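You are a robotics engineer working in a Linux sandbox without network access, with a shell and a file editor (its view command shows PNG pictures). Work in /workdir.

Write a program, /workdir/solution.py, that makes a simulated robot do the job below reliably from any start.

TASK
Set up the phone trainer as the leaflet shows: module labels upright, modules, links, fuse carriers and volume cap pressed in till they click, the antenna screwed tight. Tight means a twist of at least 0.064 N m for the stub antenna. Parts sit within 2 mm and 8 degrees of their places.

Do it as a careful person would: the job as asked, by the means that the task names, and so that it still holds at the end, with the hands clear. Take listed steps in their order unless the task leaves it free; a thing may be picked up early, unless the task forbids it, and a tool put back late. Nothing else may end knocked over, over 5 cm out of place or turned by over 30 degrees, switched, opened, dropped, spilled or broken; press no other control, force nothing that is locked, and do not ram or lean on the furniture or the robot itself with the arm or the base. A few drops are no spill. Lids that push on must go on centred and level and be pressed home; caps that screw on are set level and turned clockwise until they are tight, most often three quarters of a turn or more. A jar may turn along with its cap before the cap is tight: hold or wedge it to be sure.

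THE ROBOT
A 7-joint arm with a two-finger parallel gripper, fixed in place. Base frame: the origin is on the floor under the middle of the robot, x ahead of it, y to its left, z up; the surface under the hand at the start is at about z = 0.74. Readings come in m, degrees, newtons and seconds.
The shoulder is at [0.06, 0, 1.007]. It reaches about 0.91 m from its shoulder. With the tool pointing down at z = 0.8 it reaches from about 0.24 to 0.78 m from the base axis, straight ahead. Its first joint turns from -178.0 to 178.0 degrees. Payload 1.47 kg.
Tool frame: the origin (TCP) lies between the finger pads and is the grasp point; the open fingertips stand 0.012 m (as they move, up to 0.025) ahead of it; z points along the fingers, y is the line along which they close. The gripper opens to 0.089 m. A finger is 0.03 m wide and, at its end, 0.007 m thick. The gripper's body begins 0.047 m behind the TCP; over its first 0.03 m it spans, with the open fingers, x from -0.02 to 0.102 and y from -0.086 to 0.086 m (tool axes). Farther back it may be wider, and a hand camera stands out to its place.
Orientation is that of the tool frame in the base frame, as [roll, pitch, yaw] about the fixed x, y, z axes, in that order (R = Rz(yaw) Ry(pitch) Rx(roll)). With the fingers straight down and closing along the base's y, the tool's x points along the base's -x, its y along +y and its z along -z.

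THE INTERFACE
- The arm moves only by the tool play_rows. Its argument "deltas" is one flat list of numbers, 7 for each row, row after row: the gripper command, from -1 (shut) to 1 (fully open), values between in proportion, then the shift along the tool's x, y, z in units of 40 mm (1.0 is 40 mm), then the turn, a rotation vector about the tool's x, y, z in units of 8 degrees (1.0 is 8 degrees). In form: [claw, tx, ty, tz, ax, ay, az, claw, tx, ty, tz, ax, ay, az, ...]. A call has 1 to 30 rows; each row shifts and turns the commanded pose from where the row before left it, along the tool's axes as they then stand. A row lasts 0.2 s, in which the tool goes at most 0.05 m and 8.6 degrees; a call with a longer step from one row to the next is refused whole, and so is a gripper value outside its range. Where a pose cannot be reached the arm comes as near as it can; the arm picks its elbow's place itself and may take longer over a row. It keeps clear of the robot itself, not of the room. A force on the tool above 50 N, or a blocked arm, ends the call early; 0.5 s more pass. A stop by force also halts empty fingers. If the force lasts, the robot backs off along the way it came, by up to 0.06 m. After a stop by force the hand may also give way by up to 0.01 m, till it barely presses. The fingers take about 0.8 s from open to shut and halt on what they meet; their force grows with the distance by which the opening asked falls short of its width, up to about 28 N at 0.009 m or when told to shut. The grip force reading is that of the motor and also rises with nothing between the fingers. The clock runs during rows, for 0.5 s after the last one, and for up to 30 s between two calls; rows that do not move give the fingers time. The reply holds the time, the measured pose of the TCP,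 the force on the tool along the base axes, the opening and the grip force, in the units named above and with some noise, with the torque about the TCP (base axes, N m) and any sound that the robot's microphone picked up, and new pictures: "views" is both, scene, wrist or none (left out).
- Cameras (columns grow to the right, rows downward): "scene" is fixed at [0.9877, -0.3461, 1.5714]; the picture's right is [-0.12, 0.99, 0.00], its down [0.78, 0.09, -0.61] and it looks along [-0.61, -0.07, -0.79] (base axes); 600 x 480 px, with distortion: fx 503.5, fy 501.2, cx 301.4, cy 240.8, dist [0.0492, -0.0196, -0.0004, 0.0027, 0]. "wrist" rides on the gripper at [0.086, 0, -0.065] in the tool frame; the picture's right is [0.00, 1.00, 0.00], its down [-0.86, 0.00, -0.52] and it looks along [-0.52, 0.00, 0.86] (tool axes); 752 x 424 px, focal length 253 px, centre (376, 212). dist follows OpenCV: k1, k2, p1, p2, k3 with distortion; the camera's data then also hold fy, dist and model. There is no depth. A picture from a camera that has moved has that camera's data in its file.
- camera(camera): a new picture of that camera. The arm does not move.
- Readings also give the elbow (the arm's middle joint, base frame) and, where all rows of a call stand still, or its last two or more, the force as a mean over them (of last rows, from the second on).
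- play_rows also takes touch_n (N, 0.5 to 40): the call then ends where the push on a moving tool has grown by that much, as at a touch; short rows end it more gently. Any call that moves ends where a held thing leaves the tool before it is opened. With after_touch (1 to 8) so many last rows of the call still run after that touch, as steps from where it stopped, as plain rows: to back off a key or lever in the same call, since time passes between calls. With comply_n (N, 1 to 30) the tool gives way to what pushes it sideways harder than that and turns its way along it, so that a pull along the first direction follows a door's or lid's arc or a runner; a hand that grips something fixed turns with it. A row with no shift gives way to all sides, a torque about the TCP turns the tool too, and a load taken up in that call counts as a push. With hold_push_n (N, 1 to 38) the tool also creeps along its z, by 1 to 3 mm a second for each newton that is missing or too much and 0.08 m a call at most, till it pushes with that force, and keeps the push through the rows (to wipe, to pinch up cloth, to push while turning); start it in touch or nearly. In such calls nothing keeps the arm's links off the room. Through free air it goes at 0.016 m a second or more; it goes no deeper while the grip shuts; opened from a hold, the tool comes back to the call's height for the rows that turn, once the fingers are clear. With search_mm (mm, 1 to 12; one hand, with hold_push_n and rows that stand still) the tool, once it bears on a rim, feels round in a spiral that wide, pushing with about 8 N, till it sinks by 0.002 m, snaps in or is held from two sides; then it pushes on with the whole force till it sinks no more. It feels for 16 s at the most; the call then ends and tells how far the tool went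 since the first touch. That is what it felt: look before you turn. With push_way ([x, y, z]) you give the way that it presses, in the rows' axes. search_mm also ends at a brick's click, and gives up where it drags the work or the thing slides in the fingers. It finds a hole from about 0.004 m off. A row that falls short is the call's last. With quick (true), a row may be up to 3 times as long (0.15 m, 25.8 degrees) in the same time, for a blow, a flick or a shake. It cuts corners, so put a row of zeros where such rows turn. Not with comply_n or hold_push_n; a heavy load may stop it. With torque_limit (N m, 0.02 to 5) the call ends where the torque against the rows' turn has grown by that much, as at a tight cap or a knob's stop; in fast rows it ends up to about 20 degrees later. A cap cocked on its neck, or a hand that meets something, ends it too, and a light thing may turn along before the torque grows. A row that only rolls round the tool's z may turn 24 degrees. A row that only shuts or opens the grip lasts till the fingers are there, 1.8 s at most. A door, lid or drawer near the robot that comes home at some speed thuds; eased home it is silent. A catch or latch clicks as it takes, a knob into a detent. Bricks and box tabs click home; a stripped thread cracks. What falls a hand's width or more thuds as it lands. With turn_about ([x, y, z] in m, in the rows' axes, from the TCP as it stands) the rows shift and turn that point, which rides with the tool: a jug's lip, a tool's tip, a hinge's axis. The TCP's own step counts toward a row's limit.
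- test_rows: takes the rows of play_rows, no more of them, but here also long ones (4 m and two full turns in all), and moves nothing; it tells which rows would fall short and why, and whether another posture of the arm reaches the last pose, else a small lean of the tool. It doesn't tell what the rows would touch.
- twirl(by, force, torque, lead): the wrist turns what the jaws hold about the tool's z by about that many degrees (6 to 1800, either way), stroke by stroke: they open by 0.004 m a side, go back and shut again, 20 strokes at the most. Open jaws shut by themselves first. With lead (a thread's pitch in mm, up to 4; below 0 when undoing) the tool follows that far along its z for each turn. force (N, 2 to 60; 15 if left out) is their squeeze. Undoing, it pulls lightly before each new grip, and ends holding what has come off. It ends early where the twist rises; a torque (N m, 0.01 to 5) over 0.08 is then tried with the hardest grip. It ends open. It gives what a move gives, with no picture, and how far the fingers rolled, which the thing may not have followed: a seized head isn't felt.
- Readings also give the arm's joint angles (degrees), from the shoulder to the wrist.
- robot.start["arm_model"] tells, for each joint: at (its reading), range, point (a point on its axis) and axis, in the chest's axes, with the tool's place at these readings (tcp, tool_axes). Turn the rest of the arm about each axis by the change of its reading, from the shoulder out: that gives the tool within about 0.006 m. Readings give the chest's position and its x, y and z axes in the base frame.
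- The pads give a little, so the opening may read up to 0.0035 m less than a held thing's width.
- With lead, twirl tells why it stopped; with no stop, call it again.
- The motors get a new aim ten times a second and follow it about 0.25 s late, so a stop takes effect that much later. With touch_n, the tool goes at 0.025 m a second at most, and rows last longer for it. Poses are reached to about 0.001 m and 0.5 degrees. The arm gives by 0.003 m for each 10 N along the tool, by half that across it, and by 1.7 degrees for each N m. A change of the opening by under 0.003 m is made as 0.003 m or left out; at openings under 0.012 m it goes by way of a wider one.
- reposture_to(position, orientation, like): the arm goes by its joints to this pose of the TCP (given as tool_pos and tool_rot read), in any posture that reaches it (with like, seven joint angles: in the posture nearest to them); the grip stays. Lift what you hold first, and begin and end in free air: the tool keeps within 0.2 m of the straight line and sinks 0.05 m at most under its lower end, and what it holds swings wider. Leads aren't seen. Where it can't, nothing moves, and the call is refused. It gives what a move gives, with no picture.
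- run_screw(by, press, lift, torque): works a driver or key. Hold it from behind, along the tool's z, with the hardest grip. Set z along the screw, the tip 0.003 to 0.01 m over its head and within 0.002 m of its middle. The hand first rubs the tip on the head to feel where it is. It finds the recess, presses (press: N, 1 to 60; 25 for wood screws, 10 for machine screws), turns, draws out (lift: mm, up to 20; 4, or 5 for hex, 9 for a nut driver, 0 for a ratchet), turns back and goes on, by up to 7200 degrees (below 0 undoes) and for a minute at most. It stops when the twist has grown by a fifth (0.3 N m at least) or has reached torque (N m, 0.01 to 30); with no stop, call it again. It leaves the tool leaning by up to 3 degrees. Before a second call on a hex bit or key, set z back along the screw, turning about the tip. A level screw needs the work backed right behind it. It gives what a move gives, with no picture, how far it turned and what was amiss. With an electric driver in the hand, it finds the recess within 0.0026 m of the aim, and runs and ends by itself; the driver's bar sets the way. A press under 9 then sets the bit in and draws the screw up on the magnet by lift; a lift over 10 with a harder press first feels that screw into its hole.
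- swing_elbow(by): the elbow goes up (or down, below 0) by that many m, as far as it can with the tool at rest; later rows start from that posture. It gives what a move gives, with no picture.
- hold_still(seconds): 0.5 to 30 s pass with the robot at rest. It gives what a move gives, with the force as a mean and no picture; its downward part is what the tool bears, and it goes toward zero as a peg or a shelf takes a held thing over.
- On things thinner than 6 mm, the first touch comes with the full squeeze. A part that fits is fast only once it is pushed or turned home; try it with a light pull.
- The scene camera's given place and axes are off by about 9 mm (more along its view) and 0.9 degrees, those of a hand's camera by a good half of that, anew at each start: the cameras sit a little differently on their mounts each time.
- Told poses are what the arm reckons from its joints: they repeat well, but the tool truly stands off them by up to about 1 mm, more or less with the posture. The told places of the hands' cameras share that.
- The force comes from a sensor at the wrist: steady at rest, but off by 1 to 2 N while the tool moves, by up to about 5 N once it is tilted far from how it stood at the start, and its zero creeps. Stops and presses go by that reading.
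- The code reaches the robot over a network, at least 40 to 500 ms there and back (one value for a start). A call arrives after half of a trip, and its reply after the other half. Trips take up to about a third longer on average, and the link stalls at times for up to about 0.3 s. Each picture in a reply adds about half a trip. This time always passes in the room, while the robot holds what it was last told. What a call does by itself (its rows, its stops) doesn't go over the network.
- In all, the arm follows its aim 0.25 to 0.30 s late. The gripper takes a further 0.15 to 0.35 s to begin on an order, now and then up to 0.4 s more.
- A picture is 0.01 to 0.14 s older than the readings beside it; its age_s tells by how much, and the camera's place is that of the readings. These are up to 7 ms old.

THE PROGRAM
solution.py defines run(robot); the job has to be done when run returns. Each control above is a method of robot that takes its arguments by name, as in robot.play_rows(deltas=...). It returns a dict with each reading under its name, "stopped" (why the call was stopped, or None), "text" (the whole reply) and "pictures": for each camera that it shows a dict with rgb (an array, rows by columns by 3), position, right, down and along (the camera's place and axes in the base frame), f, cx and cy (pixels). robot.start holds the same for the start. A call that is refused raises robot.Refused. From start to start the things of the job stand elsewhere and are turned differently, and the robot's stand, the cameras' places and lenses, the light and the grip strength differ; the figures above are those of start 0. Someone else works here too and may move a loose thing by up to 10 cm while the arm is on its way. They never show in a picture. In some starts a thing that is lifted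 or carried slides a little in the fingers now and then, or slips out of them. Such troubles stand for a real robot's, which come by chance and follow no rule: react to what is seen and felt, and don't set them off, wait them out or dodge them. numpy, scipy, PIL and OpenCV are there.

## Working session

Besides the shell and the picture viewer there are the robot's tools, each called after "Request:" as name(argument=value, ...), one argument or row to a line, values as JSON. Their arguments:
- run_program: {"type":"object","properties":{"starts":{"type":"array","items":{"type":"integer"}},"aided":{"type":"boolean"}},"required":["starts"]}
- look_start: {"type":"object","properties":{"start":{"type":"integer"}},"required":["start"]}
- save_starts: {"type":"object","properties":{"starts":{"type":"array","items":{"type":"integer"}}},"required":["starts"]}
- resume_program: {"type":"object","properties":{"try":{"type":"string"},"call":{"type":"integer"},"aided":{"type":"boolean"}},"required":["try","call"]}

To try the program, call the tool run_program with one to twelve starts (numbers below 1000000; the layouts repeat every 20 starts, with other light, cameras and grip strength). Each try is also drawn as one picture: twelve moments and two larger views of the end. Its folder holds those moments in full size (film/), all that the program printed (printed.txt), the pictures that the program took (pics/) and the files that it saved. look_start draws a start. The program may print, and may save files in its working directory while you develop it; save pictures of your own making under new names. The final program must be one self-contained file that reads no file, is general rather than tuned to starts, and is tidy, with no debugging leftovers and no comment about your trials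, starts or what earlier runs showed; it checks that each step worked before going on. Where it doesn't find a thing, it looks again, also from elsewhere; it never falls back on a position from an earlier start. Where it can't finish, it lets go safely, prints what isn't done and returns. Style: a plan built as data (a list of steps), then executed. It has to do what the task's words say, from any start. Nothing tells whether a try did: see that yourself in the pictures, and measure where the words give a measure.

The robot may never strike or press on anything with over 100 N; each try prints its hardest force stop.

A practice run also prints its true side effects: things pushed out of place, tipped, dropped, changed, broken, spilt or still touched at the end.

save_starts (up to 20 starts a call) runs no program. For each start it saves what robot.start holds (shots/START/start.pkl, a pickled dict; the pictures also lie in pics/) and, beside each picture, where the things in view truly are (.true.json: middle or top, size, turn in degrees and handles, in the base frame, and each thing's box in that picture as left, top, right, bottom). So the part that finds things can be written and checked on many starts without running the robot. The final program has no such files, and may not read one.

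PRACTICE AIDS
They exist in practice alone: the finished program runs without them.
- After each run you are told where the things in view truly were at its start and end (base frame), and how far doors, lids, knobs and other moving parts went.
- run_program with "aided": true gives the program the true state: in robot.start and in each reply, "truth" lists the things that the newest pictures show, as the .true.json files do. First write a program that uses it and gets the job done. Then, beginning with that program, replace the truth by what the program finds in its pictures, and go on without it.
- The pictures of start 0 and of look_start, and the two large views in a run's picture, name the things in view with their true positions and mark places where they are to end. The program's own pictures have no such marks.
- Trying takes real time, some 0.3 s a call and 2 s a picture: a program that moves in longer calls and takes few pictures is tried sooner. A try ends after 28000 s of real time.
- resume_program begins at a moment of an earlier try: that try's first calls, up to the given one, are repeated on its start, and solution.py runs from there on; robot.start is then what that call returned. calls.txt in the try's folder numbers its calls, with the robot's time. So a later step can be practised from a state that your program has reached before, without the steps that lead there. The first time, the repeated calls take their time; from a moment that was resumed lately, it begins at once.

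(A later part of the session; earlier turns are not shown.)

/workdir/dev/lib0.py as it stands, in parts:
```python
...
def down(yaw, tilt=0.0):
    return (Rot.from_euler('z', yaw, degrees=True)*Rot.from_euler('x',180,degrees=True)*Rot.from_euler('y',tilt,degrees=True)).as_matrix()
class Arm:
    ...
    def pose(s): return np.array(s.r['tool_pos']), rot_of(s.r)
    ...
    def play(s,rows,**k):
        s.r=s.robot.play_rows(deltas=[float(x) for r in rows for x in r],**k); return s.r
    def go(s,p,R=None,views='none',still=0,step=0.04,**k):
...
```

View /workdir/dev/a.png

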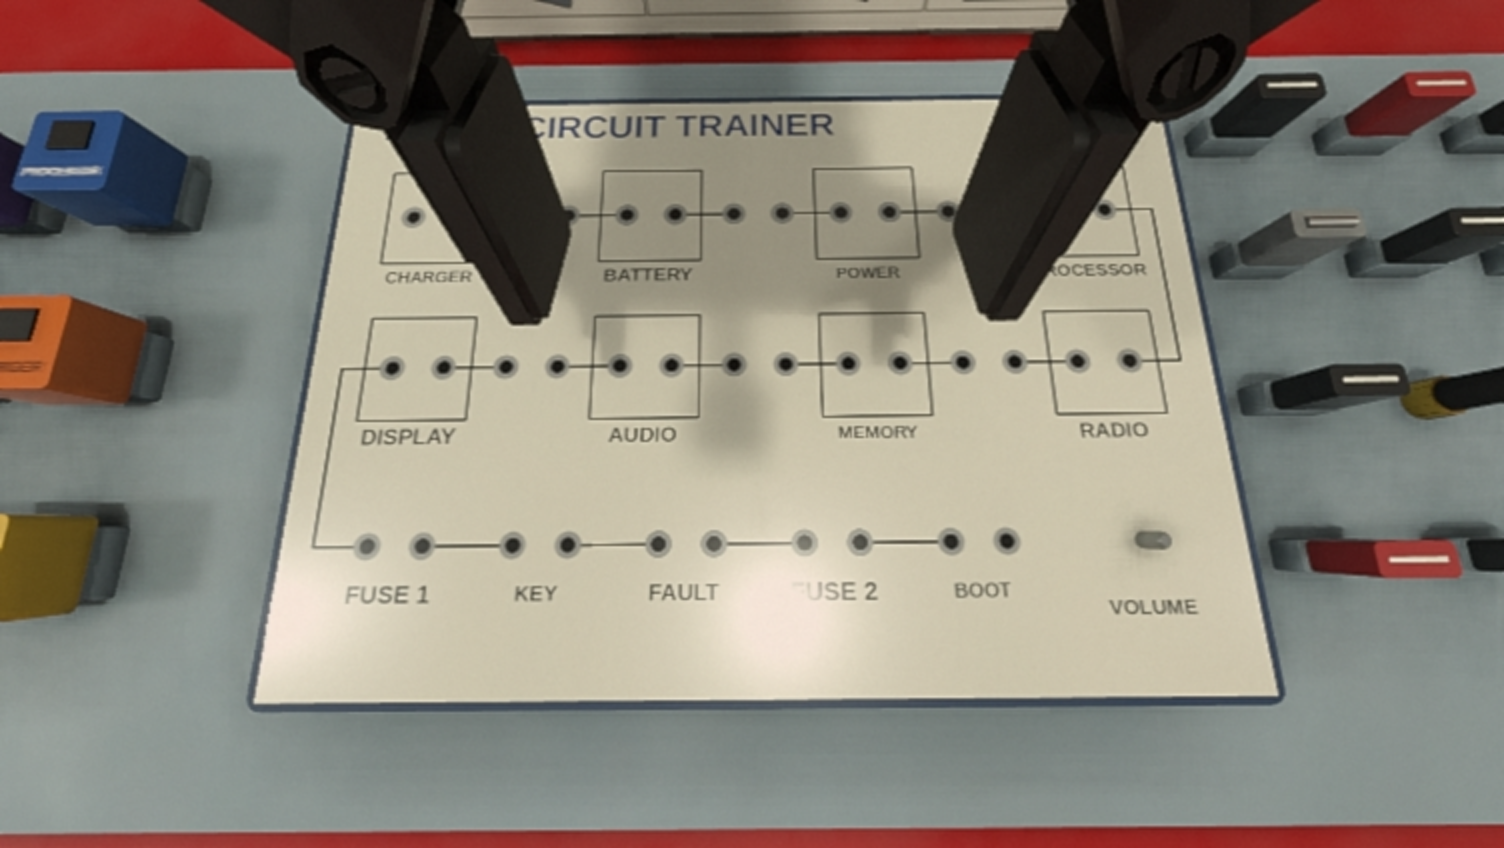

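View /workdir/dev/b.png

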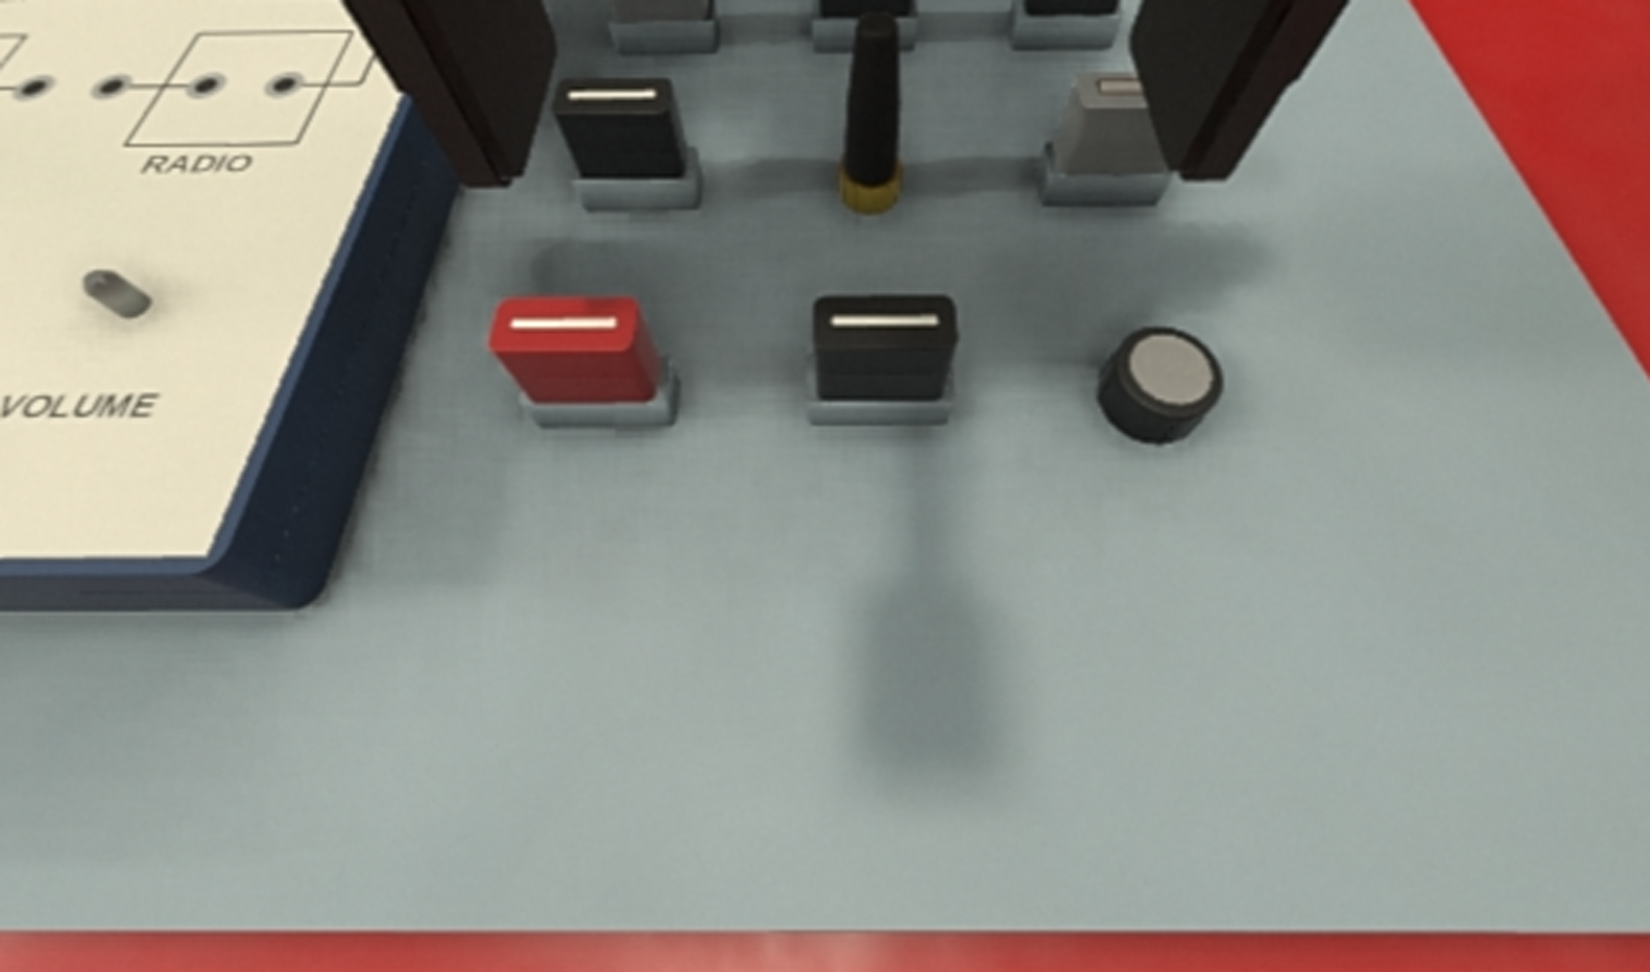

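```bash
cd /workdir; cat > dev/kin.py <<'E'
import pickle, numpy as np
from scipy.spatial.transform import Rotation as Rot
from scipy.optimize import least_squares
import sys; sys.path.insert(0,'dev')
from lib0 import down
st=pickle.load(open('shots/3/start.pkl','rb')); M=st['arm_model']
at=np.array(M['at']); PT=np.array(M['point'])+[0,0,1.007]; AX=np.array(M['axis']); AX/=np.linalg.norm(AX,axis=1)[:,None]
TCP=np.array(M['tcp'])+[0,0,1.007]; TA=np.array(M['tool_axes']).T
def fk(q):
    R=np.eye(3); t=np.zeros(3); pts=[];axs=[]
    for i in range(7):
        pts.append(R@PT[i]+t); axs.append(R@AX[i])
        Q=Rot.from_rotvec(AX[i]*np.radians(q[i]-at[i])).as_matrix()
        t=t+R@(PT[i]-Q@PT[i]); R=R@Q
    return R@TCP+t, R@TA, np.array(pts), np.array(axs)
c=np.array([.414,-.484,0]); U=np.array([1,1,0])/2**.5; V=np.array([-1,1,0])/2**.5; Z=np.array([0,0,1.])
P=lambda u,v,z: c+u*U+v*V+z*Z
def segd(a,b,p,q):
    A=a+np.linspace(0,1,60)[:,None]*(b-a); B=p+np.linspace(0,1,100)[:,None]*(q-p)
    return np.linalg.norm(A[:,None]-B,axis=2).min()
E0,E1=P(-.2,.30,1.03),P(.205,.30,1.03)
def clear(q):
    p,R,pts,axs=fk(q)
    k=pts[4]-axs[4]*0.3425
    return [round(segd(a,b,E0,E1),3) for a,b in [(pts[1],pts[2]),(pts[2],pts[3]),(pts[3]-.03*axs[3],pts[3]+.03*axs[3]),(pts[3],pts[4]),(k,pts[4])]]
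def ik(p,R,q0=None):
    az=np.degrees(np.arctan2(p[1],p[0]-.06))
    yaw=np.degrees(np.arctan2(-R[0,1],R[1,1]))+180
    if q0 is None: q0=np.array([az,40,0,90,0,50,(az-yaw+180)%360-180])
    def f(q):
        a,A,pts,_=fk(q)
        return np.r_[(a-p)*100,Rot.from_matrix(R.T@A).as_rotvec()*30,q[2]*0.002]
    r=least_squares(f,q0); return r.x,np.linalg.norm(r.fun[:6])
if __name__=='__main__':
    print('blocked',clear([-90.4, 68.8, 46.8, 35.7, -43.2, 85.1, -19.6]))
    print('free',clear([-56.4, 60.9, 50.5, 63.4, -44.9, 73.7, 34.3]))
    for name,(u,v,z),opts in [('red',(-.336,-.07,.785),[(-45,t) for t in(20,25,30,35,40)]),('white',(-.4,.01,.785),[(-45,t) for t in(20,30,40)]+[(-135,30)]),('yellow',(-.272,-.07,.785),[(-45,t) for t in(20,30,40)]),('green',(-.4,.09,.785),[(-45,t) for t in(0,20,30)]),
        ('fuse1',(-.125,-.07,.80),[(45,0),(45,-15),(45,-30),(-45,15),(-45,30)]),('key',(-.075,-.07,.8),[(45,0),(45,-15)]),('boot',(.075,-.07,.8),[(45,0)]),('link',(.276,-.07,.785),[(45,0),(45,15)]),('rlink',(.216,-.07,.785),[(45,0),(45,15)]),('cap',(.336,-.07,.77),[(45,0),(-45,20)]),('l2',(-.084,0,.8),[(45,0)])]:
        for yaw,t in opts:
            q,e=ik(P(u,v,z),down(yaw,t)); print(name,yaw,t,np.round(q),round(e,3),np.round(fk(q)[2][3],3),clear(q))
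E
python3 dev/kin.py
cat > dev/bundle0.py <<'E'
import pickle, numpy as np, cv2
from scipy.spatial.transform import Rotation as Rot
from scipy.optimize import least_squares
S=pickle.load(open('runs/003_start3/shots.pkl','rb'))
c=np.array([.414,-.484,0]); U=np.array([1,1,0])/2**.5; V=np.array([-1,1,0])/2**.5; Z=np.array([0,0,1.])
def rect(p,o,a,b,ar,br,res):
    A,B=np.meshgrid(np.arange(*ar,res),np.arange(br[1],br[0],-res))
    X=o+A[...,None]*a+B[...,None]*b-p['position']
    z=X@p['along']
    return cv2.remap(p['rgb'][:,:,::-1],(p['cx']+p['f']*(X@p['right'])/z).astype('f4'),(p['cy']+p['f']*(X@p['down'])/z).astype('f4'),cv2.INTER_CUBIC)
im=[rect(S[k]['pictures']['wrist'],c+Z*.772,U,V,(-.2,.2),(-.14,.14),.0005) for k in (9,10,11,13)]
cv2.imwrite('dev/a.png',np.vstack([np.hstack(im[:2]),np.hstack(im[2:])]))
for s in S:
    p=s['pictures']['wrist']; R=Rot.from_euler('xyz',s['tool_rot'],degrees=True).as_matrix()
    print(np.round(R.T@(p['position']-s['tool_pos']),4),np.round(R.T@p['along'],4),np.round(R.T@p['right'],4),p['age_s'],p['position'])
E
python3 dev/bundle0.py
```

```text
blocked [np.float64(0.13), np.float64(0.081), np.float64(0.079), np.float64(0.055), np.float64(0.099)]
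free [np.float64(0.124), np.float64(0.092), np.float64(0.071), np.float64(0.087), np.float64(0.144)]
red -45 20 [-81.  75.  -0.  33.  14.  56. -42.] 0.0 [ 0.108 -0.293  1.03 ] [np.float64(0.081), np.float64(0.052), np.float64(0.034), np.float64(0.006), np.float64(0.057)]
red -45 25 [-81.  68.   0.  48.  21.  45. -48.] 0.0 [ 0.106 -0.288  1.069] [np.float64(0.114), np.float64(0.069), np.float64(0.055), np.float64(0.021), np.float64(0.078)]
red -45 30 [-81.  64.  -0.  56.  29.  38. -56.] 0.0 [ 0.105 -0.283  1.086] [np.float64(0.13), np.float64(0.083), np.float64(0.071), np.float64(0.03), np.float64(0.082)]
red -45 35 [-81.  62.  -0.  62.  39.  33. -65.] 0.0 [ 0.105 -0.28   1.096] [np.float64(0.14), np.float64(0.091), np.float64(0.08), np.float64(0.032), np.float64(0.082)]
red -45 40 [-81.  61.   0.  65.  51.  29. -76.] 0.0 [ 0.105 -0.279  1.102] [np.float64(0.145), np.float64(0.096), np.float64(0.086), np.float64(0.033), np.float64(0.082)]
white -45 20 [-88.  64.  -0.  53.  18.  50. -53.] 0.0 [ 0.068 -0.286  1.088] [np.float64(0.146), np.float64(0.102), np.float64(0.086), np.float64(0.027), np.float64(0.072)]
white -45 30 [-89.  59.   0.  65.  34.  38. -68.] 0.0 [ 0.064 -0.278  1.113] [np.float64(0.17), np.float64(0.124), np.float64(0.11), np.float64(0.028), np.float64(0.07)]
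white -45 40 [-90.  57.   0.  71.  55.  34. -87.] 0.0 [ 0.062 -0.274  1.122] [np.float64(0.18), np.float64(0.134), np.float64(0.12), np.float64(0.024), np.float64(0.064)]
white -135 30 [-80.  63.   0.  58. -34.  47.  76.] 0.0 [ 0.111 -0.28   1.095] [np.float64(0.137), np.float64(0.088), np.float64(0.078), np.float64(0.04), np.float64(0.092)]
yellow -45 20 [-76.  59.   0.  62.  15.  42. -41.] 0.0 [ 0.128 -0.271  1.111] [np.float64(0.147), np.float64(0.097), np.float64(0.09), np.float64(0.056), np.float64(0.109)]
yellow -45 30 [-76.  55.  -0.  74.  32.  29. -56.] 0.0 [ 0.126 -0.262  1.132] [np.float64(0.167), np.float64(0.119), np.float64(0.112), np.float64(0.059), np.float64(0.106)]
yellow -45 40 [-75.  54.  -0.  79.  59.  22. -81.] 0.0 [ 0.128 -0.258  1.139] [np.float64(0.173), np.float64(0.125), np.float64(0.118), np.float64(0.057), np.float64(0.102)]
green -45 0 [-89.  62.  -0.  52.   0.  66. -44.] 0.0 [ 0.063 -0.283  1.1  ] [np.float64(0.159), np.float64(0.114), np.float64(0.099), np.float64(0.044), np.float64(0.089)]
green -45 20 [-93.  50.  -0.  79.  23.  40. -64.] 0.0 [ 0.048 -0.257  1.157] [np.float64(0.215), np.float64(0.175), np.float64(0.16), np.float64(0.051), np.float64(0.083)]
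green -45 30 [-93.  47.  -0.  85.  42.  34. -81.] 0.0 [ 0.045 -0.251  1.166] [np.float64(0.224), np.float64(0.186), np.float64(0.171), np.float64(0.047), np.float64(0.074)]
fuse1 45 0 [ -63.   58.    0.   56.    0.   66. -108.] 0.0 [ 0.185 -0.247  1.116] [np.float64(0.14), np.float64(0.091), np.float64(0.089), np.float64(0.078), np.float64(0.142)]
fuse1 45 -15 [-59.  54.  -0.  65. -17.  58. -95.] 0.0 [ 0.198 -0.23   1.136] [np.float64(0.157), np.float64(0.111), np.float64(0.109), np.float64(0.092), np.float64(0.153)]
fuse1 45 -30 [-55.  53.  -0.  69. -36.  57. -80.] 0.0 [ 0.213 -0.219  1.139] [np.float64(0.158), np.float64(0.114), np.float64(0.112), np.float64(0.092), np.float64(0.153)]
fuse1 -45 15 [-64.  46.   0.  83.   8.  38. -25.] 0.0 [ 0.168 -0.222  1.173] [np.float64(0.193), np.float64(0.155), np.float64(0.151), np.float64(0.101), np.float64(0.147)]
fuse1 -45 30 [-63.  42.   0.  96.  34.  16. -49.] 0.0 [ 0.167 -0.208  1.191] [np.float64(0.209), np.float64(0.176), np.float64(0.172), np.float64(0.088), np.float64(0.127)]
key 45 0 [ -59.   54.   -0.   64.    0.   62. -104.] 0.0 [ 0.197 -0.23   1.137] [np.float64(0.157), np.float64(0.112), np.float64(0.11), np.float64(0.094), np.float64(0.156)]
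key 45 -15 [-55.  51.   0.  70. -18.  58. -91.] 0.0 [ 0.211 -0.214  1.148] [np.float64(0.166), np.float64(0.123), np.float64(0.122), np.float64(0.101), np.float64(0.16)]
boot 45 0 [-46.  49.   0.  73.   0.  58. -91.] 0.0 [ 0.235 -0.185  1.161] [np.float64(0.176), np.float64(0.136), np.float64(0.136), np.float64(0.112), np.float64(0.169)]
link 45 0 [-29.  56.  -0.  62.   0.  62. -74.] 0.0 [ 0.298 -0.134  1.125] [np.float64(0.147), np.float64(0.1), np.float64(0.098), np.float64(0.084), np.float64(0.146)]
link 45 15 [-34.  54.  -0.  68.  18.  56. -88.] 0.0 [ 0.282 -0.148  1.139] [np.float64(0.158), np.float64(0.113), np.float64(0.112), np.float64(0.092), np.float64(0.152)]
rlink 45 0 [-34.  53.   0.  68.   0.  59. -79.] 0.0 [ 0.279 -0.15   1.143] [np.float64(0.161), np.float64(0.117), np.float64(0.116), np.float64(0.097), np.float64(0.156)]
rlink 45 15 [-39.  51.   0.  72.  18.  56. -94.] 0.0 [ 0.264 -0.164  1.149] [np.float64(0.165), np.float64(0.123), np.float64(0.122), np.float64(0.1), np.float64(0.158)]
cap 45 0 [-25.  64.  -0.  51.   0.  65. -70.] 0.0 [ 0.32  -0.12   1.089] [np.float64(0.115), np.float64(0.063), np.float64(0.06), np.float64(0.052), np.float64(0.12)]
cap -45 20 [-24.  49.  -0.  85. -15.  28.  33.] 0.0 [ 0.294 -0.103  1.16 ] [np.float64(0.183), np.float64(0.141), np.float64(0.138), np.float64(0.082), np.float64(0.132)]
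l2 45 0 [ -62.   39.    0.   89.    0.   51. -107.] 0.0 [ 0.168 -0.199  1.2  ] [np.float64(0.216), np.float64(0.186), np.float64(0.183), np.float64(0.118), np.float64(0.159)]
[ 0.086  -0.0001 -0.0651] [-5.169e-01 -6.000e-04  8.560e-01] [-1.400e-03  9.999e-01 -1.000e-04] 0.033 [ 0.2572 -0.5122  1.0249]
[ 0.0862  0.0002 -0.0653] [-5.169e-01 -8.000e-04  8.560e-01] [-8.e-04  1.e+00  7.e-04] 0.038 [ 0.3506 -0.4198  1.0248]
[ 0.0858 -0.     -0.0651] [-5.172e-01  2.000e-04  8.559e-01] [-1.e-04  1.e+00 -5.e-04] 0.032 [ 0.4434 -0.3285  1.0254]
[ 0.0862 -0.     -0.0653] [-0.5174 -0.      0.8557] [2.e-04 1.e+00 2.e-04] 0.039 [ 0.2892 -0.545   0.9454]
[ 0.0857  0.0004 -0.0652] [-0.5177 -0.      0.8556] [-1.4e-03  1.0e+00 -8.0e-04] 0.043 [ 0.3818 -0.4516  0.9468]
[ 0.0861  0.0002 -0.0654] [-5.167e-01  1.000e-04  8.562e-01] [-5.e-04  1.e+00 -4.e-04] 0.038 [ 0.4733 -0.3602  0.9459]
[ 0.0859  0.     -0.0654] [-5.174e-01  2.000e-04  8.557e-01] [-1.e-04  1.e+00 -4.e-04] 0.055 [ 0.3227 -0.5764  0.8712]
[ 0.0859  0.0002 -0.0653] [-5.165e-01  7.000e-04  8.563e-01] [-3.0000e-04  1.0001e+00 -1.1000e-03] 0.049 [ 0.4146 -0.4835  0.8704]
[ 0.0861  0.0002 -0.0654] [-0.5171 -0.001   0.8559] [-7.e-04  1.e+00  6.e-04] 0.053 [ 0.5048 -0.3923  0.8709]
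[ 0.0862  0.0003 -0.0654] [-5.173e-01  2.000e-04  8.558e-01] [ 2.e-04  1.e+00 -1.e-04] 0.049 [ 0.4603 -0.5315  0.9652]
[ 0.0864  0.0003 -0.0655] [-5.169e-01 -6.000e-04  8.561e-01] [-1.3e-03  1.0e+00 -1.0e-04] 0.029 [ 0.4561 -0.5259  0.9511]
[ 0.0864  0.0001 -0.0652] [-5.172e-01 -3.000e-04  8.559e-01] [-1.7000e-03  1.0001e+00 -6.0000e-04] 0.036 [ 0.6661 -0.3552  0.9241]
[ 0.0862 -0.0002 -0.065 ] [-5.175e-01  3.000e-04  8.557e-01] [-1.000e-03  9.999e-01 -9.000e-04] 0.039 [ 0.7088 -0.3961  0.8961]
[ 0.0861  0.0002 -0.0652] [-5.178e-01 -2.000e-04  8.555e-01] [-9.0000e-04  1.0001e+00 -2.0000e-04] 0.034 [ 0.2861 -0.7543  0.9286]
```

View /workdir/dev/a.png

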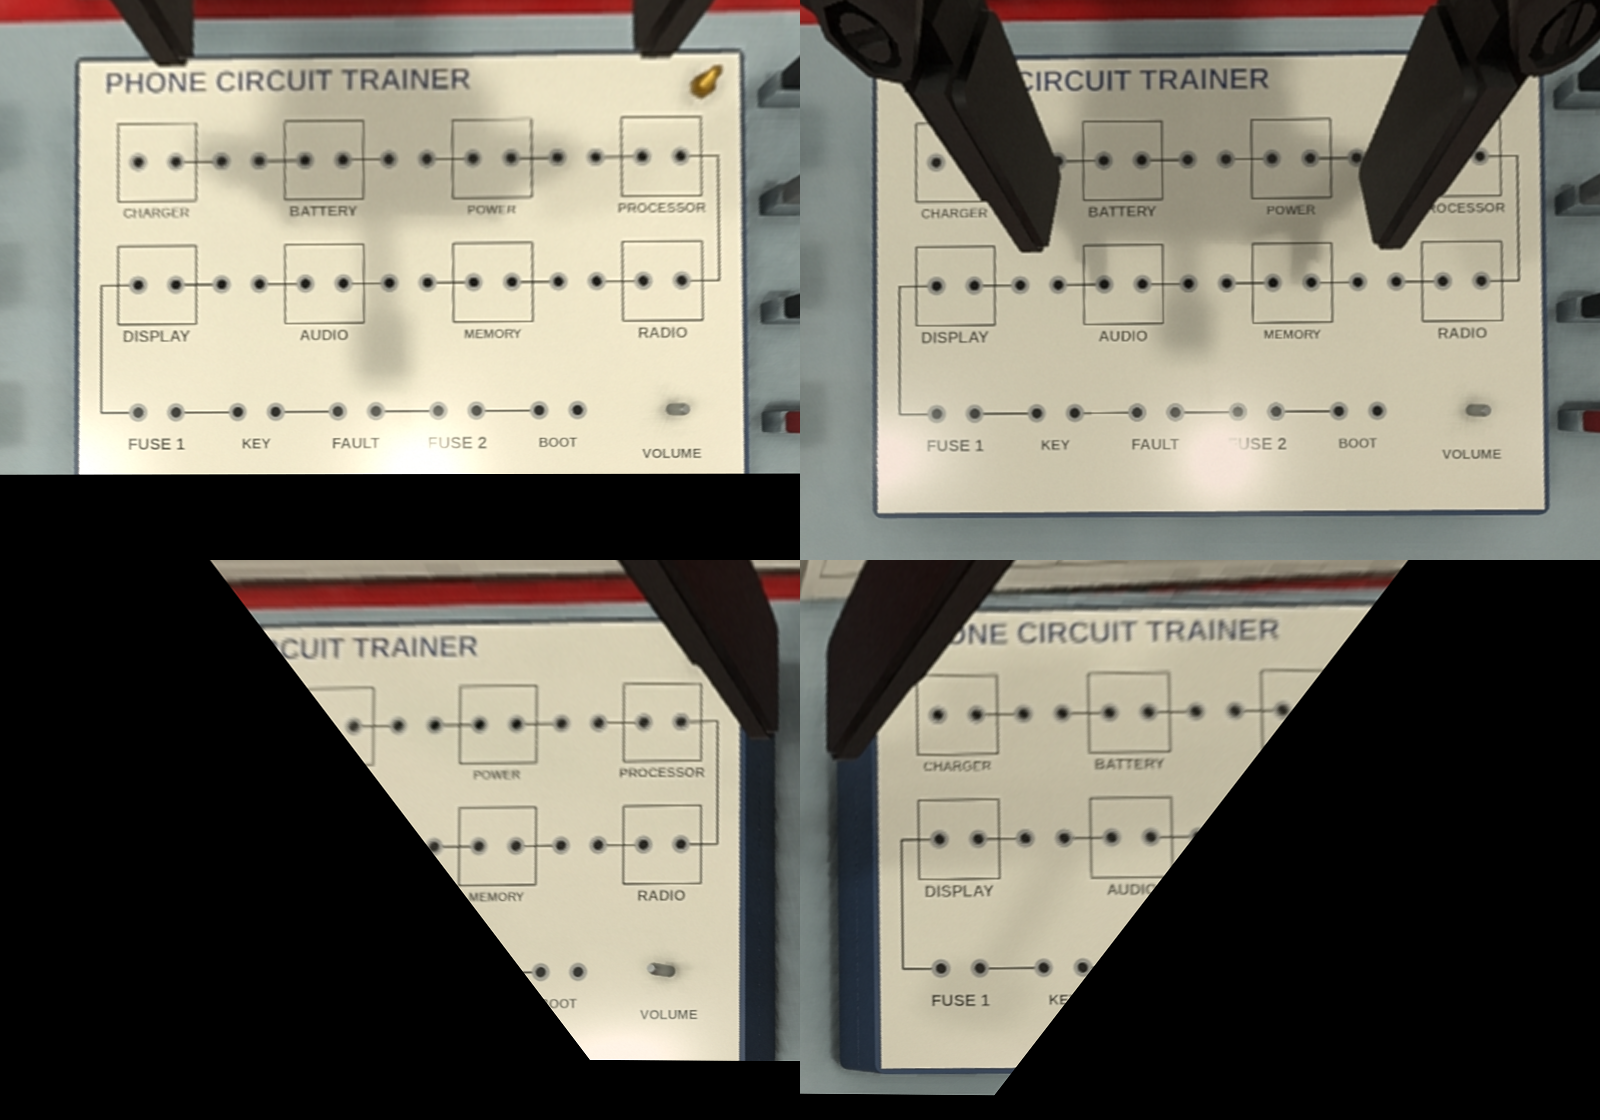

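```bash
cd /workdir; cat > dev/kin2.py <<'E'
import sys; sys.path.insert(0,'dev')
from kin import *
lo=P(0,.145,.745); up=P(0,.301,1.029)-lo; H=np.linalg.norm(up); up/=H; nrm=np.cross(U,up)
def dleaf(X):
    d=X-lo; a=d@U; b=d@up; n=d@nrm
    return np.sqrt(np.maximum(np.abs(a-.003)-.203,0)**2+np.maximum(np.maximum(b-H,-b),0)**2+n**2)
def caps(q):
    p,R,pts,axs=fk(q)
    w=pts[4]; e=pts[3]; m=w-axs[4]*.17
    return {'upper':(pts[1],pts[2]-axs[2]*.06,.048),'elbow':(e-.045*axs[3],e+.045*axs[3],.045),'l4':(e,m,.042),'l4a':(e+.045*axs[3],m,.042),'l4b':(e-.045*axs[3],m,.042),'l5':(m,w,.04),'l5a':(m,w+.05*axs[5],.04),'l5b':(m,w-.05*axs[5],.04),'l6':(w,pts[6]+R[:,2]*-.07,.04),'hand':(pts[6]-R[:,2]*.1,p-R[:,2]*.09,.045)}
def clr(q):
    return {k:dleaf(a+np.linspace(0,1,25)[:,None]*(b-a)).min()-r for k,(a,b,r) in caps(q).items()}
def ik3(p,R,j3,q0=None):
    az=np.degrees(np.arctan2(p[1],p[0]-.06))
    yaw=np.degrees(np.arctan2(-R[0,1],R[1,1]))+180
    if q0 is None: q0=np.array([az,50,0,70,0,50,(az-yaw+180)%360-180])
    def f(q):
        a,A,pts,_=fk(q)
        return np.r_[(a-p)*100,Rot.from_matrix(R.T@A).as_rotvec()*30,(q[2]-j3)*0.02]
    r=least_squares(f,q0); return r.x,np.linalg.norm(r.fun[:6])
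if __name__=='__main__':
    fmt=lambda d:' '.join('%s %d'%(k,v*1000) for k,v in d.items())
    print('blocked',fmt(clr([-90.4, 68.8, 46.8, 35.7, -43.2, 85.1, -19.6])))
    print('free',fmt(clr([-56.4, 60.9, 50.5, 63.4, -44.9, 73.7, 34.3])))
    for name,(u,v),tl in [('red',(-.336,-.07),(20,30,40,50,60)),('white',(-.4,.01),(15,25,35)),('yellow',(-.272,-.07),(15,20,30,40)),('teal',(-.336,.01),(5,10,15,25)),('green',(-.4,.09),(0,10,20)),('orange',(-.272,.01),(0,10,20)),('row1',(.042,.06),(0,10,15,20)),('row1l',(-.126,.06),(0,10,15,20)),('row2',(-.042,0),(0,15,20,25,30))]:
        for t in tl:
            best=None;q=None
            for j3 in (0,-15,-30,-45,-60,-75,-90,15,30,45,60,75,90):
                q,e=ik3(P(u,v,.787 if name[:3]!='row' else .80),down(-45,t),j3,None if j3 in(0,15) else q)
                if e>.01: continue
                d=clr(q); m=min(d.values())
                if best is None or m>best[0]: best=(m,q,d)
            if best: print(name,t,np.round(best[1]).astype(int),int(best[0]*1000),fmt(best[2]))
E
python3 dev/kin2.py
```

```text
blocked upper 104 elbow 33 l4 24 l4a 43 l4b 8 l5 85 l5a 85 l5b 85 l6 217 hand 207
free upper 81 elbow 16 l4 49 l4a 74 l4b 19 l5 149 l5a 149 l5b 149 l6 245 hand 227
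red 20 [-81  75   0  33  14  56 -42] -35 upper 67 elbow -20 l4 -32 l4a -35 l4b -30 l5 60 l5a 60 l5b 60 l6 168 hand 215
red 30 [-112   94   90   53  -85   58  -17] 13 upper 156 elbow 81 l4 17 l4a 13 l4b 20 l5 33 l5a 32 l5b 33 l6 133 hand 199
red 40 [-119   99   90   63  -88   47  -16] 36 upper 188 elbow 117 l4 53 l4a 51 l4b 54 l5 51 l5a 36 l5b 56 l6 105 hand 164
red 50 [-123   93   75   69  -72   26  -20] 33 upper 196 elbow 122 l4 66 l4a 64 l4b 66 l5 56 l5a 33 l5b 68 l6 82 hand 135
red 60 [-126  109   90   70  -87   25  -24] 23 upper 227 elbow 163 l4 96 l4a 96 l4b 96 l5 58 l5a 23 l5b 85 l6 67 hand 112
white 15 [-108   90   90   37  -83   77  -27] 9 upper 139 elbow 66 l4 13 l4a 9 l4b 19 l5 50 l5a 50 l5b 50 l6 171 hand 211
white 25 [-121   93   90   56  -83   65  -22] 67 upper 190 elbow 126 l4 71 l4a 67 l4b 75 l5 84 l5a 76 l5b 84 l6 150 hand 201
white 35 [-129   97   90   66  -83   54  -22] 82 upper 224 elbow 164 l4 108 l4a 106 l4b 109 l5 104 l5a 82 l5b 112 l6 136 hand 183
yellow 15 [-76  63   0  53  10  51 -36] 18 upper 91 elbow 22 l4 18 l4a 19 l4b 18 l5 89 l5a 89 l5b 89 l6 169 hand 196
yellow 20 [-76  59   0  62  15  42 -41] 30 upper 106 elbow 43 l4 32 l4a 34 l4b 30 l5 83 l5a 83 l5b 83 l6 150 hand 188
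yellow 30 [-66  56 -15  72  50  34 -64] 39 upper 106 elbow 46 l4 41 l4a 39 l4b 43 l5 85 l5a 85 l5b 85 l6 130 hand 170
yellow 40 [-65  55 -15  77  73  29 -85] 42 upper 111 elbow 54 l4 43 l4a 42 l4b 43 l5 79 l5a 79 l5b 65 l6 114 hand 130
teal 5 [-82  63   0  51   3  63 -39] 23 upper 103 elbow 29 l4 23 l4a 23 l4b 23 l5 68 l5a 68 l5b 68 l6 163 hand 176
teal 10 [-83  58   0  61   8  53 -42] 37 upper 121 elbow 55 l4 38 l4a 40 l4b 37 l5 65 l5a 65 l5b 65 l6 145 hand 170
teal 15 [-84  55   0  69  13  46 -47] 43 upper 134 elbow 72 l4 45 l4a 47 l4b 43 l5 60 l5a 60 l5b 58 l6 127 hand 164
teal 25 [-74  52 -15  78  45  39 -68] 49 upper 130 elbow 72 l4 49 l4a 49 l4b 49 l5 61 l5a 61 l5b 51 l6 102 hand 153
green 0 [-116   87   90   48  -88   92  -23] 41 upper 166 elbow 99 l4 41 l4a 41 l4b 43 l5 65 l5a 65 l5b 65 l6 171 hand 184
green 10 [-128   89   90   64  -86   81  -19] 83 upper 214 elbow 157 l4 90 l4a 89 l4b 91 l5 95 l5a 83 l5b 97 l6 152 hand 177
green 20 [-136   92   90   74  -85   70  -18] 88 upper 244 elbow 201 l4 125 l4a 124 l4b 125 l5 115 l5a 88 l5b 126 l6 139 hand 171
orange 0 [-77  56   0  62   0  62 -32] 49 upper 119 elbow 59 l4 50 l4a 52 l4b 49 l5 90 l5a 90 l5b 90 l6 163 hand 150
orange 10 [-68  50 -15  77  23  47 -46] 66 upper 132 elbow 79 l4 67 l4a 66 l4b 68 l5 88 l5a 88 l5b 86 l6 129 hand 137
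orange 20 [-57  49 -30  86  52  42 -66] 63 upper 127 elbow 75 l4 67 l4a 63 l4b 70 l5 84 l5a 84 l5b 63 l6 106 hand 123
row1 0 [-50  25   0 113   0  42  -5] 93 upper 206 elbow 204 l4 111 l4a 111 l4b 111 l5 95 l5a 96 l5b 93 l6 113 hand 99
row1 10 [-66  22  15 123 -10  26   1] 59 upper 217 elbow 225 l4 97 l4a 97 l4b 97 l5 59 l5a 59 l5b 60 l6 68 hand 84
row1 15 [-66  20  15 128 -10  18   1] 40 upper 220 elbow 232 l4 90 l4a 90 l4b 90 l5 41 l5a 40 l5b 41 l6 46 hand 77
row1 20 [-67  20  15 132 -12  10   2] 21 upper 221 elbow 235 l4 82 l4a 82 l4b 82 l5 22 l5a 21 l5b 23 l6 23 hand 69
row1l 0 [-41  36 -30 101  23  49 -37] 95 upper 175 elbow 142 l4 106 l4a 105 l4b 107 l5 104 l5a 109 l5b 95 l6 126 hand 99
row1l 10 [-17  47 -60 108  61  51 -61] 64 upper 148 elbow 94 l4 82 l4a 74 l4b 86 l5 88 l5a 91 l5b 64 l6 105 hand 84
row1l 15 [-15  46 -60 112  67  47 -67] 46 upper 155 elbow 103 l4 80 l4a 75 l4b 82 l5 79 l5a 85 l5b 46 l6 91 hand 77
row1l 20 [-14  44 -60 115  75  43 -74] 30 upper 160 elbow 109 l4 76 l4a 73 l4b 77 l5 70 l5a 79 l5b 30 l6 78 hand 69
row2 0 [-58  37   0  93   0  50 -13] 107 upper 172 elbow 146 l4 108 l4a 109 l4b 107 l5 121 l5a 121 l5b 121 l6 167 hand 151
row2 15 [-18  41 -45 106  53  38 -48] 85 upper 168 elbow 124 l4 90 l4a 85 l4b 93 l5 96 l5a 97 l5b 86 l6 123 hand 130
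row2 20 [-17  40 -45 110  61  33 -56] 68 upper 173 elbow 130 l4 85 l4a 82 l4b 87 l5 87 l5a 90 l5b 68 l6 108 hand 122
row2 25 [ -5  49 -60 111  84  40 -68] 55 upper 154 elbow 100 l4 64 l4a 56 l4b 69 l5 74 l5a 74 l5b 55 l6 101 hand 114
row2 30 [ -4  49 -60 114  93  38 -76] 41 upper 157 elbow 104 l4 60 l4a 53 l4b 64 l5 67 l5a 68 l5b 41 l6 90 hand 103
```

```bash
cd /workdir; cat dev/lib0.py > solution.py; cat >> solution.py <<'E'
def run(robot):
    a=Arm(robot)
    c=np.array([.414,-.484,0]); U=np.array([1,1,0])/2**.5; V=np.array([-1,1,0])/2**.5; Z=np.array([0,0,1.])
    P=lambda u,v,z: c+u*U+v*V+z*Z
    def rep(p,R,like):
        a.r=robot.reposture_to(position=[float(x) for x in p],orientation=[float(x) for x in Rot.from_matrix(R).as_euler('xyz',degrees=True)],like=like); print('REP',a.r['text'])
    p,R=a.pose()
    a.go([p[0],p[1],1.13])
    a.go(P(0,0.06,1.12))
    rep(P(0,0.06,1.10),down(-45),[-53,15,0,85,0,80,-8])
    shots={}
    def snap(n,p,R,v='wrist'): shots[n]=a.go(p,R,views=v,still=3)
    snap('c0',P(0,0.02,0.90),down(-45))
    snap('c1',P(0,-0.03,0.86),down(-45,25))
    snap('c2',P(0,0.05,0.86),down(-45,-15))
    snap('c3',P(0.03,0.0,0.88),down(45))
    snap('c4',P(0.03,0.0,0.86),down(45,25))
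    a.go(P(0,0,0.88),down(-45))
    snap('c5',P(-0.03,0.0,0.88),down(-135))
    snap('c6',P(-0.03,0.0,0.86),down(-135,25))
    snap('c7',P(0,0.03,0.83),down(-45))
    for cl in (1,0.5,0,-0.2,-0.5,-0.73,-1):
        a.claw=cl; a.play([[cl,0,0,0,0,0,0]]*2,views='none'); shots['g%g'%cl]=a.play([[cl,0,0,0,0,0,0]]*3,views='wrist'); print(cl,a.r['grip_width'],a.r['finger_force'],a.r['clock'],a.r['tool_pos'])
    for k in range(8):
        a.play([[-1,0.0003/.04,0,0,0,0,0]],views='none'); print('x',np.round(np.array([U,V,Z])@(a.pose()[0]-c)*1000,1),a.r['tool_rot'],a.r['clock'])
    for k in range(8):
        a.play([[-1,0,-0.0003/.04,0,0,0,0]]+[[-1,0,0,0,0,0,0]]*2,views='none'); print('y',np.round(np.array([U,V,Z])@(a.pose()[0]-c)*1000,1),a.r['tool_rot'],a.r['clock'])
    for v in (0.03,-0.035):
        a.go(P(0,v,0.815),down(-45))
        a.go(P(0,v,0.78),down(-45),touch_n=3); print(a.r['text'])
        shots['touch%g'%v]=a.play([[-1,0,0,0,0,0,0]]*3,views='wrist'); print(a.r['text'])
        a.go(P(0,v,0.83),down(-45))
    a.claw=1
    a.go(P(0,0,0.87),down(-45))
    snap('m0',P(-0.24,0.05,0.87),down(-45,15))
    snap('m1',P(-0.272,0.09,0.83),down(-45,0))
    snap('m2',P(-0.22,0.05,0.82),down(45,0))
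    snap('m3',P(-0.19,0.05,0.80),down(45,-30))
    a.go(P(-0.1,0.0,0.87),down(45))
    snap('l0',P(0.216,0.052,0.83),down(45))
    snap('l1',P(0.276,-0.008,0.83),down(45))
    snap('l2',P(0.336,-0.03,0.82),down(45,10))
    snap('l3',P(0.144,0.07,0.815),down(-45,0))
    snap('l4',P(0.132,-0.03,0.81),down(-45,0))
    pickle.dump(shots,open('shots.pkl','wb'))
E
```

```text
(no output)
```

Request:
run_program(
  starts=[3],
)

```text
start 3: the program ran to its end; ended at 107 s after 61 calls; force stops 0; side effects: none; picture: runs/004_start3/film.png
truly, at the start (base frame, m): phone trainer panel middle [0.414, -0.484, 0.764], turned 45.0 degrees; orange charger module middle [0.214, -0.67, 0.762], turned 45.0 degrees; green battery module middle [0.067, -0.704, 0.762], turned 45.0 degrees; red power module middle [0.226, -0.771, 0.762], turned 45.0 degrees; blue processor module middle [0.158, -0.613, 0.762], turned 45.0 degrees; teal display module middle [0.169, -0.715, 0.762], turned 45.0 degrees; yellow audio module middle [0.271, -0.726, 0.762], turned 45.0 degrees; purple memory module middle [0.112, -0.658, 0.762], turned 45.0 degrees; white radio module middle [0.124, -0.76, 0.762], turned 45.0 degrees; black bridging link middle [0.486, -0.25, 0.761], turned 45.0 degrees; black bridging link middle [0.571, -0.165, 0.761], turned 45.0 degrees; black bridging link middle [0.572, -0.251, 0.761], turned 45.0 degrees; black bridging link middle [0.614, -0.209, 0.761], turned 45.0 degrees; black bridging link middle [0.573, -0.337, 0.761], turned 45.0 degrees; black bridging link middle [0.66, -0.339, 0.761], turned 45.0 degrees; red bridging link middle [0.528, -0.207, 0.761], turned 45.0 degrees
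truly, at the end (base frame, m): phone trainer panel middle [0.414, -0.484, 0.764], turned 45.0 degrees; orange charger module middle [0.214, -0.67, 0.762], turned 45.0 degrees; green battery module middle [0.067, -0.704, 0.762], turned 45.0 degrees; red power module middle [0.226, -0.771, 0.762], turned 45.0 degrees; blue processor module middle [0.158, -0.613, 0.762], turned 45.0 degrees; teal display module middle [0.169, -0.715, 0.762], turned 45.0 degrees; yellow audio module middle [0.271, -0.726, 0.762], turned 45.0 degrees; purple memory module middle [0.112, -0.658, 0.762], turned 45.0 degrees; white radio module middle [0.124, -0.76, 0.762], turned 45.0 degrees; black bridging link middle [0.486, -0.25, 0.761], turned 45.0 degrees; black bridging link middle [0.571, -0.165, 0.761], turned 45.0 degrees; black bridging link middle [0.572, -0.251, 0.761], turned 45.0 degrees; black bridging link middle [0.614, -0.209, 0.761], turned 45.0 degrees; black bridging link middle [0.573, -0.337, 0.761], turned 45.0 degrees; black bridging link middle [0.66, -0.339, 0.761], turned 45.0 degrees; red bridging link middle [0.528, -0.207, 0.761], turned 45.0 degrees
sition: [-0.0, 0.0, 1.0069]
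chest axes: [[1.0, 0.0, 0.0], [0.0, 1.0, 0.0], [0.0, 0.0, 1.0]]
stopped in row 1: the force on the tool changed by as much as was asked; the commanded pose now lies on the row's line, as far along as the tool got
clock: 78.7
tool_pos: [0.4386, -0.5086, 0.7989]
tool_rot: [179.9, -0.1, -44.9]
force: [0.1, 0.0, 0.4]
mean force: [0.22, 0.06, 0.35]
moment: [0.0, 0.0, 0.0]
grip_width: 0.0
finger_force: 22.8
joint angles: [-53.7, 42.5, 0.5, 84.1, -0.5, 53.3, -8.1]
elbow: [0.1998, -0.1901, 1.1882]
joints allow a turn about the tool's z of: [210.0, -190.0]
chest position: [-0.0, 0.0, 1.0069]
chest axes: [[1.0, 0.0, 0.0], [0.0, 1.0, 0.0], [0.0, 0.0, 1.0]]
go [ 0.4387 -0.5087  0.83  ] err mm [ 0.1 -0.1 -0.7] deg [-0.1 -0.1 -0.1] J [-53.6, 40.2, 0.4, 82.7, -0.4, 57.3, -8.2] F [0.2, 0.0, -0.3] None t 80.4
go [ 0.414 -0.484  0.87 ] err mm [-0.2  0.6 -0.4] deg [ 0.2 -0.2  0.2] J [-54.0, 30.3, 0.2, 91.9, 0.1, 58.1, -8.7] F [0.3, -0.2, 0.5] None t 81.5
go [ 0.2089 -0.6184  0.87  ] err mm [ 0.3 -0.4  0.8] deg [ 0.2 -0.1  0. ] J [-77.7, 29.3, -1.0, 97.3, 13.3, 41.8, -42.5] F [0.8, 0.1, 0.5] None t 84.9
go [ 0.158  -0.6127  0.83  ] err mm [ 0.2 -0.4 -0.6] deg [-0.1  0.1 -0.2] J [-75.9, 37.4, -6.5, 87.6, 4.7, 55.1, -38.9] F [0.1, 0.0, -0.2] None t 86.7
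go [ 0.2231 -0.6042  0.82  ] err mm [-0.1 -0.6 -0.3] deg [-0.1  0.1  0.4] J [-84.3, 39.8, 12.2, 85.9, -9.4, 55.2, -114.1] F [0.0, 0.1, 0.2] None t 90.4
go [ 0.2443 -0.583   0.8   ] err mm [0.  0.2 0.1] deg [-0.05 -0.   -0.26] J [-60.4, 34.4, -5.9, 102.8, -41.0, 39.6, -78.7] F [0.3, 0.1, -0.2] None t 92.5
go [ 0.3433 -0.5547  0.87  ] err mm [-0.3 -0.3 -0.2] deg [-0.1  0.1  0.1] J [-72.0, 35.4, 11.9, 84.5, -7.8, 60.8, -103.4] F [0.2, -0.8, 1.2] None t 94.2
go [ 0.53   -0.2945  0.83  ] err mm [ 0.6 -0.  -0.5] deg [-0.1 -0.1 -0. ] J [-49.3, 26.8, 19.3, 106.6, -11.7, 48.5, -69.2] F [0.4, 0.0, 0.1] None t 97.2
go [ 0.6148 -0.2945  0.83  ] err mm [-0.  -0.  -0.4] deg [-0.1 -0.1 -0. ] J [-41.5, 40.2, 18.0, 84.8, -13.9, 57.2, -64.9] F [0.2, -0.1, -0.3] None t 99.2
go [ 0.6728 -0.2676  0.82  ] err mm [-0.4 -0.3  0. ] deg [ 0.2 -0.1  0. ] J [-41.3, 48.0, 21.9, 75.7, -8.0, 55.7, -67.3] F [0.6, -0.2, 0.3] None t 100.9
go [ 0.4663 -0.3327  0.815 ] err mm [ 0.5  0.6 -0.5] deg [ 0.  -0.1  0.1] J [-38.4, 22.1, -0.9, 114.8, 0.6, 43.2, 5.4] F [0.4, 0.0, 0.0] None t 104.6
go [ 0.5286 -0.4119  0.81  ] err mm [-0.6 -0.2  0.5] deg [ 0.1 -0.1  0.1] J [-42.0, 39.5, 0.8, 87.2, -0.5, 53.4, 4.0] F [0.4, -0.2, -0.1] None t 106.5
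```

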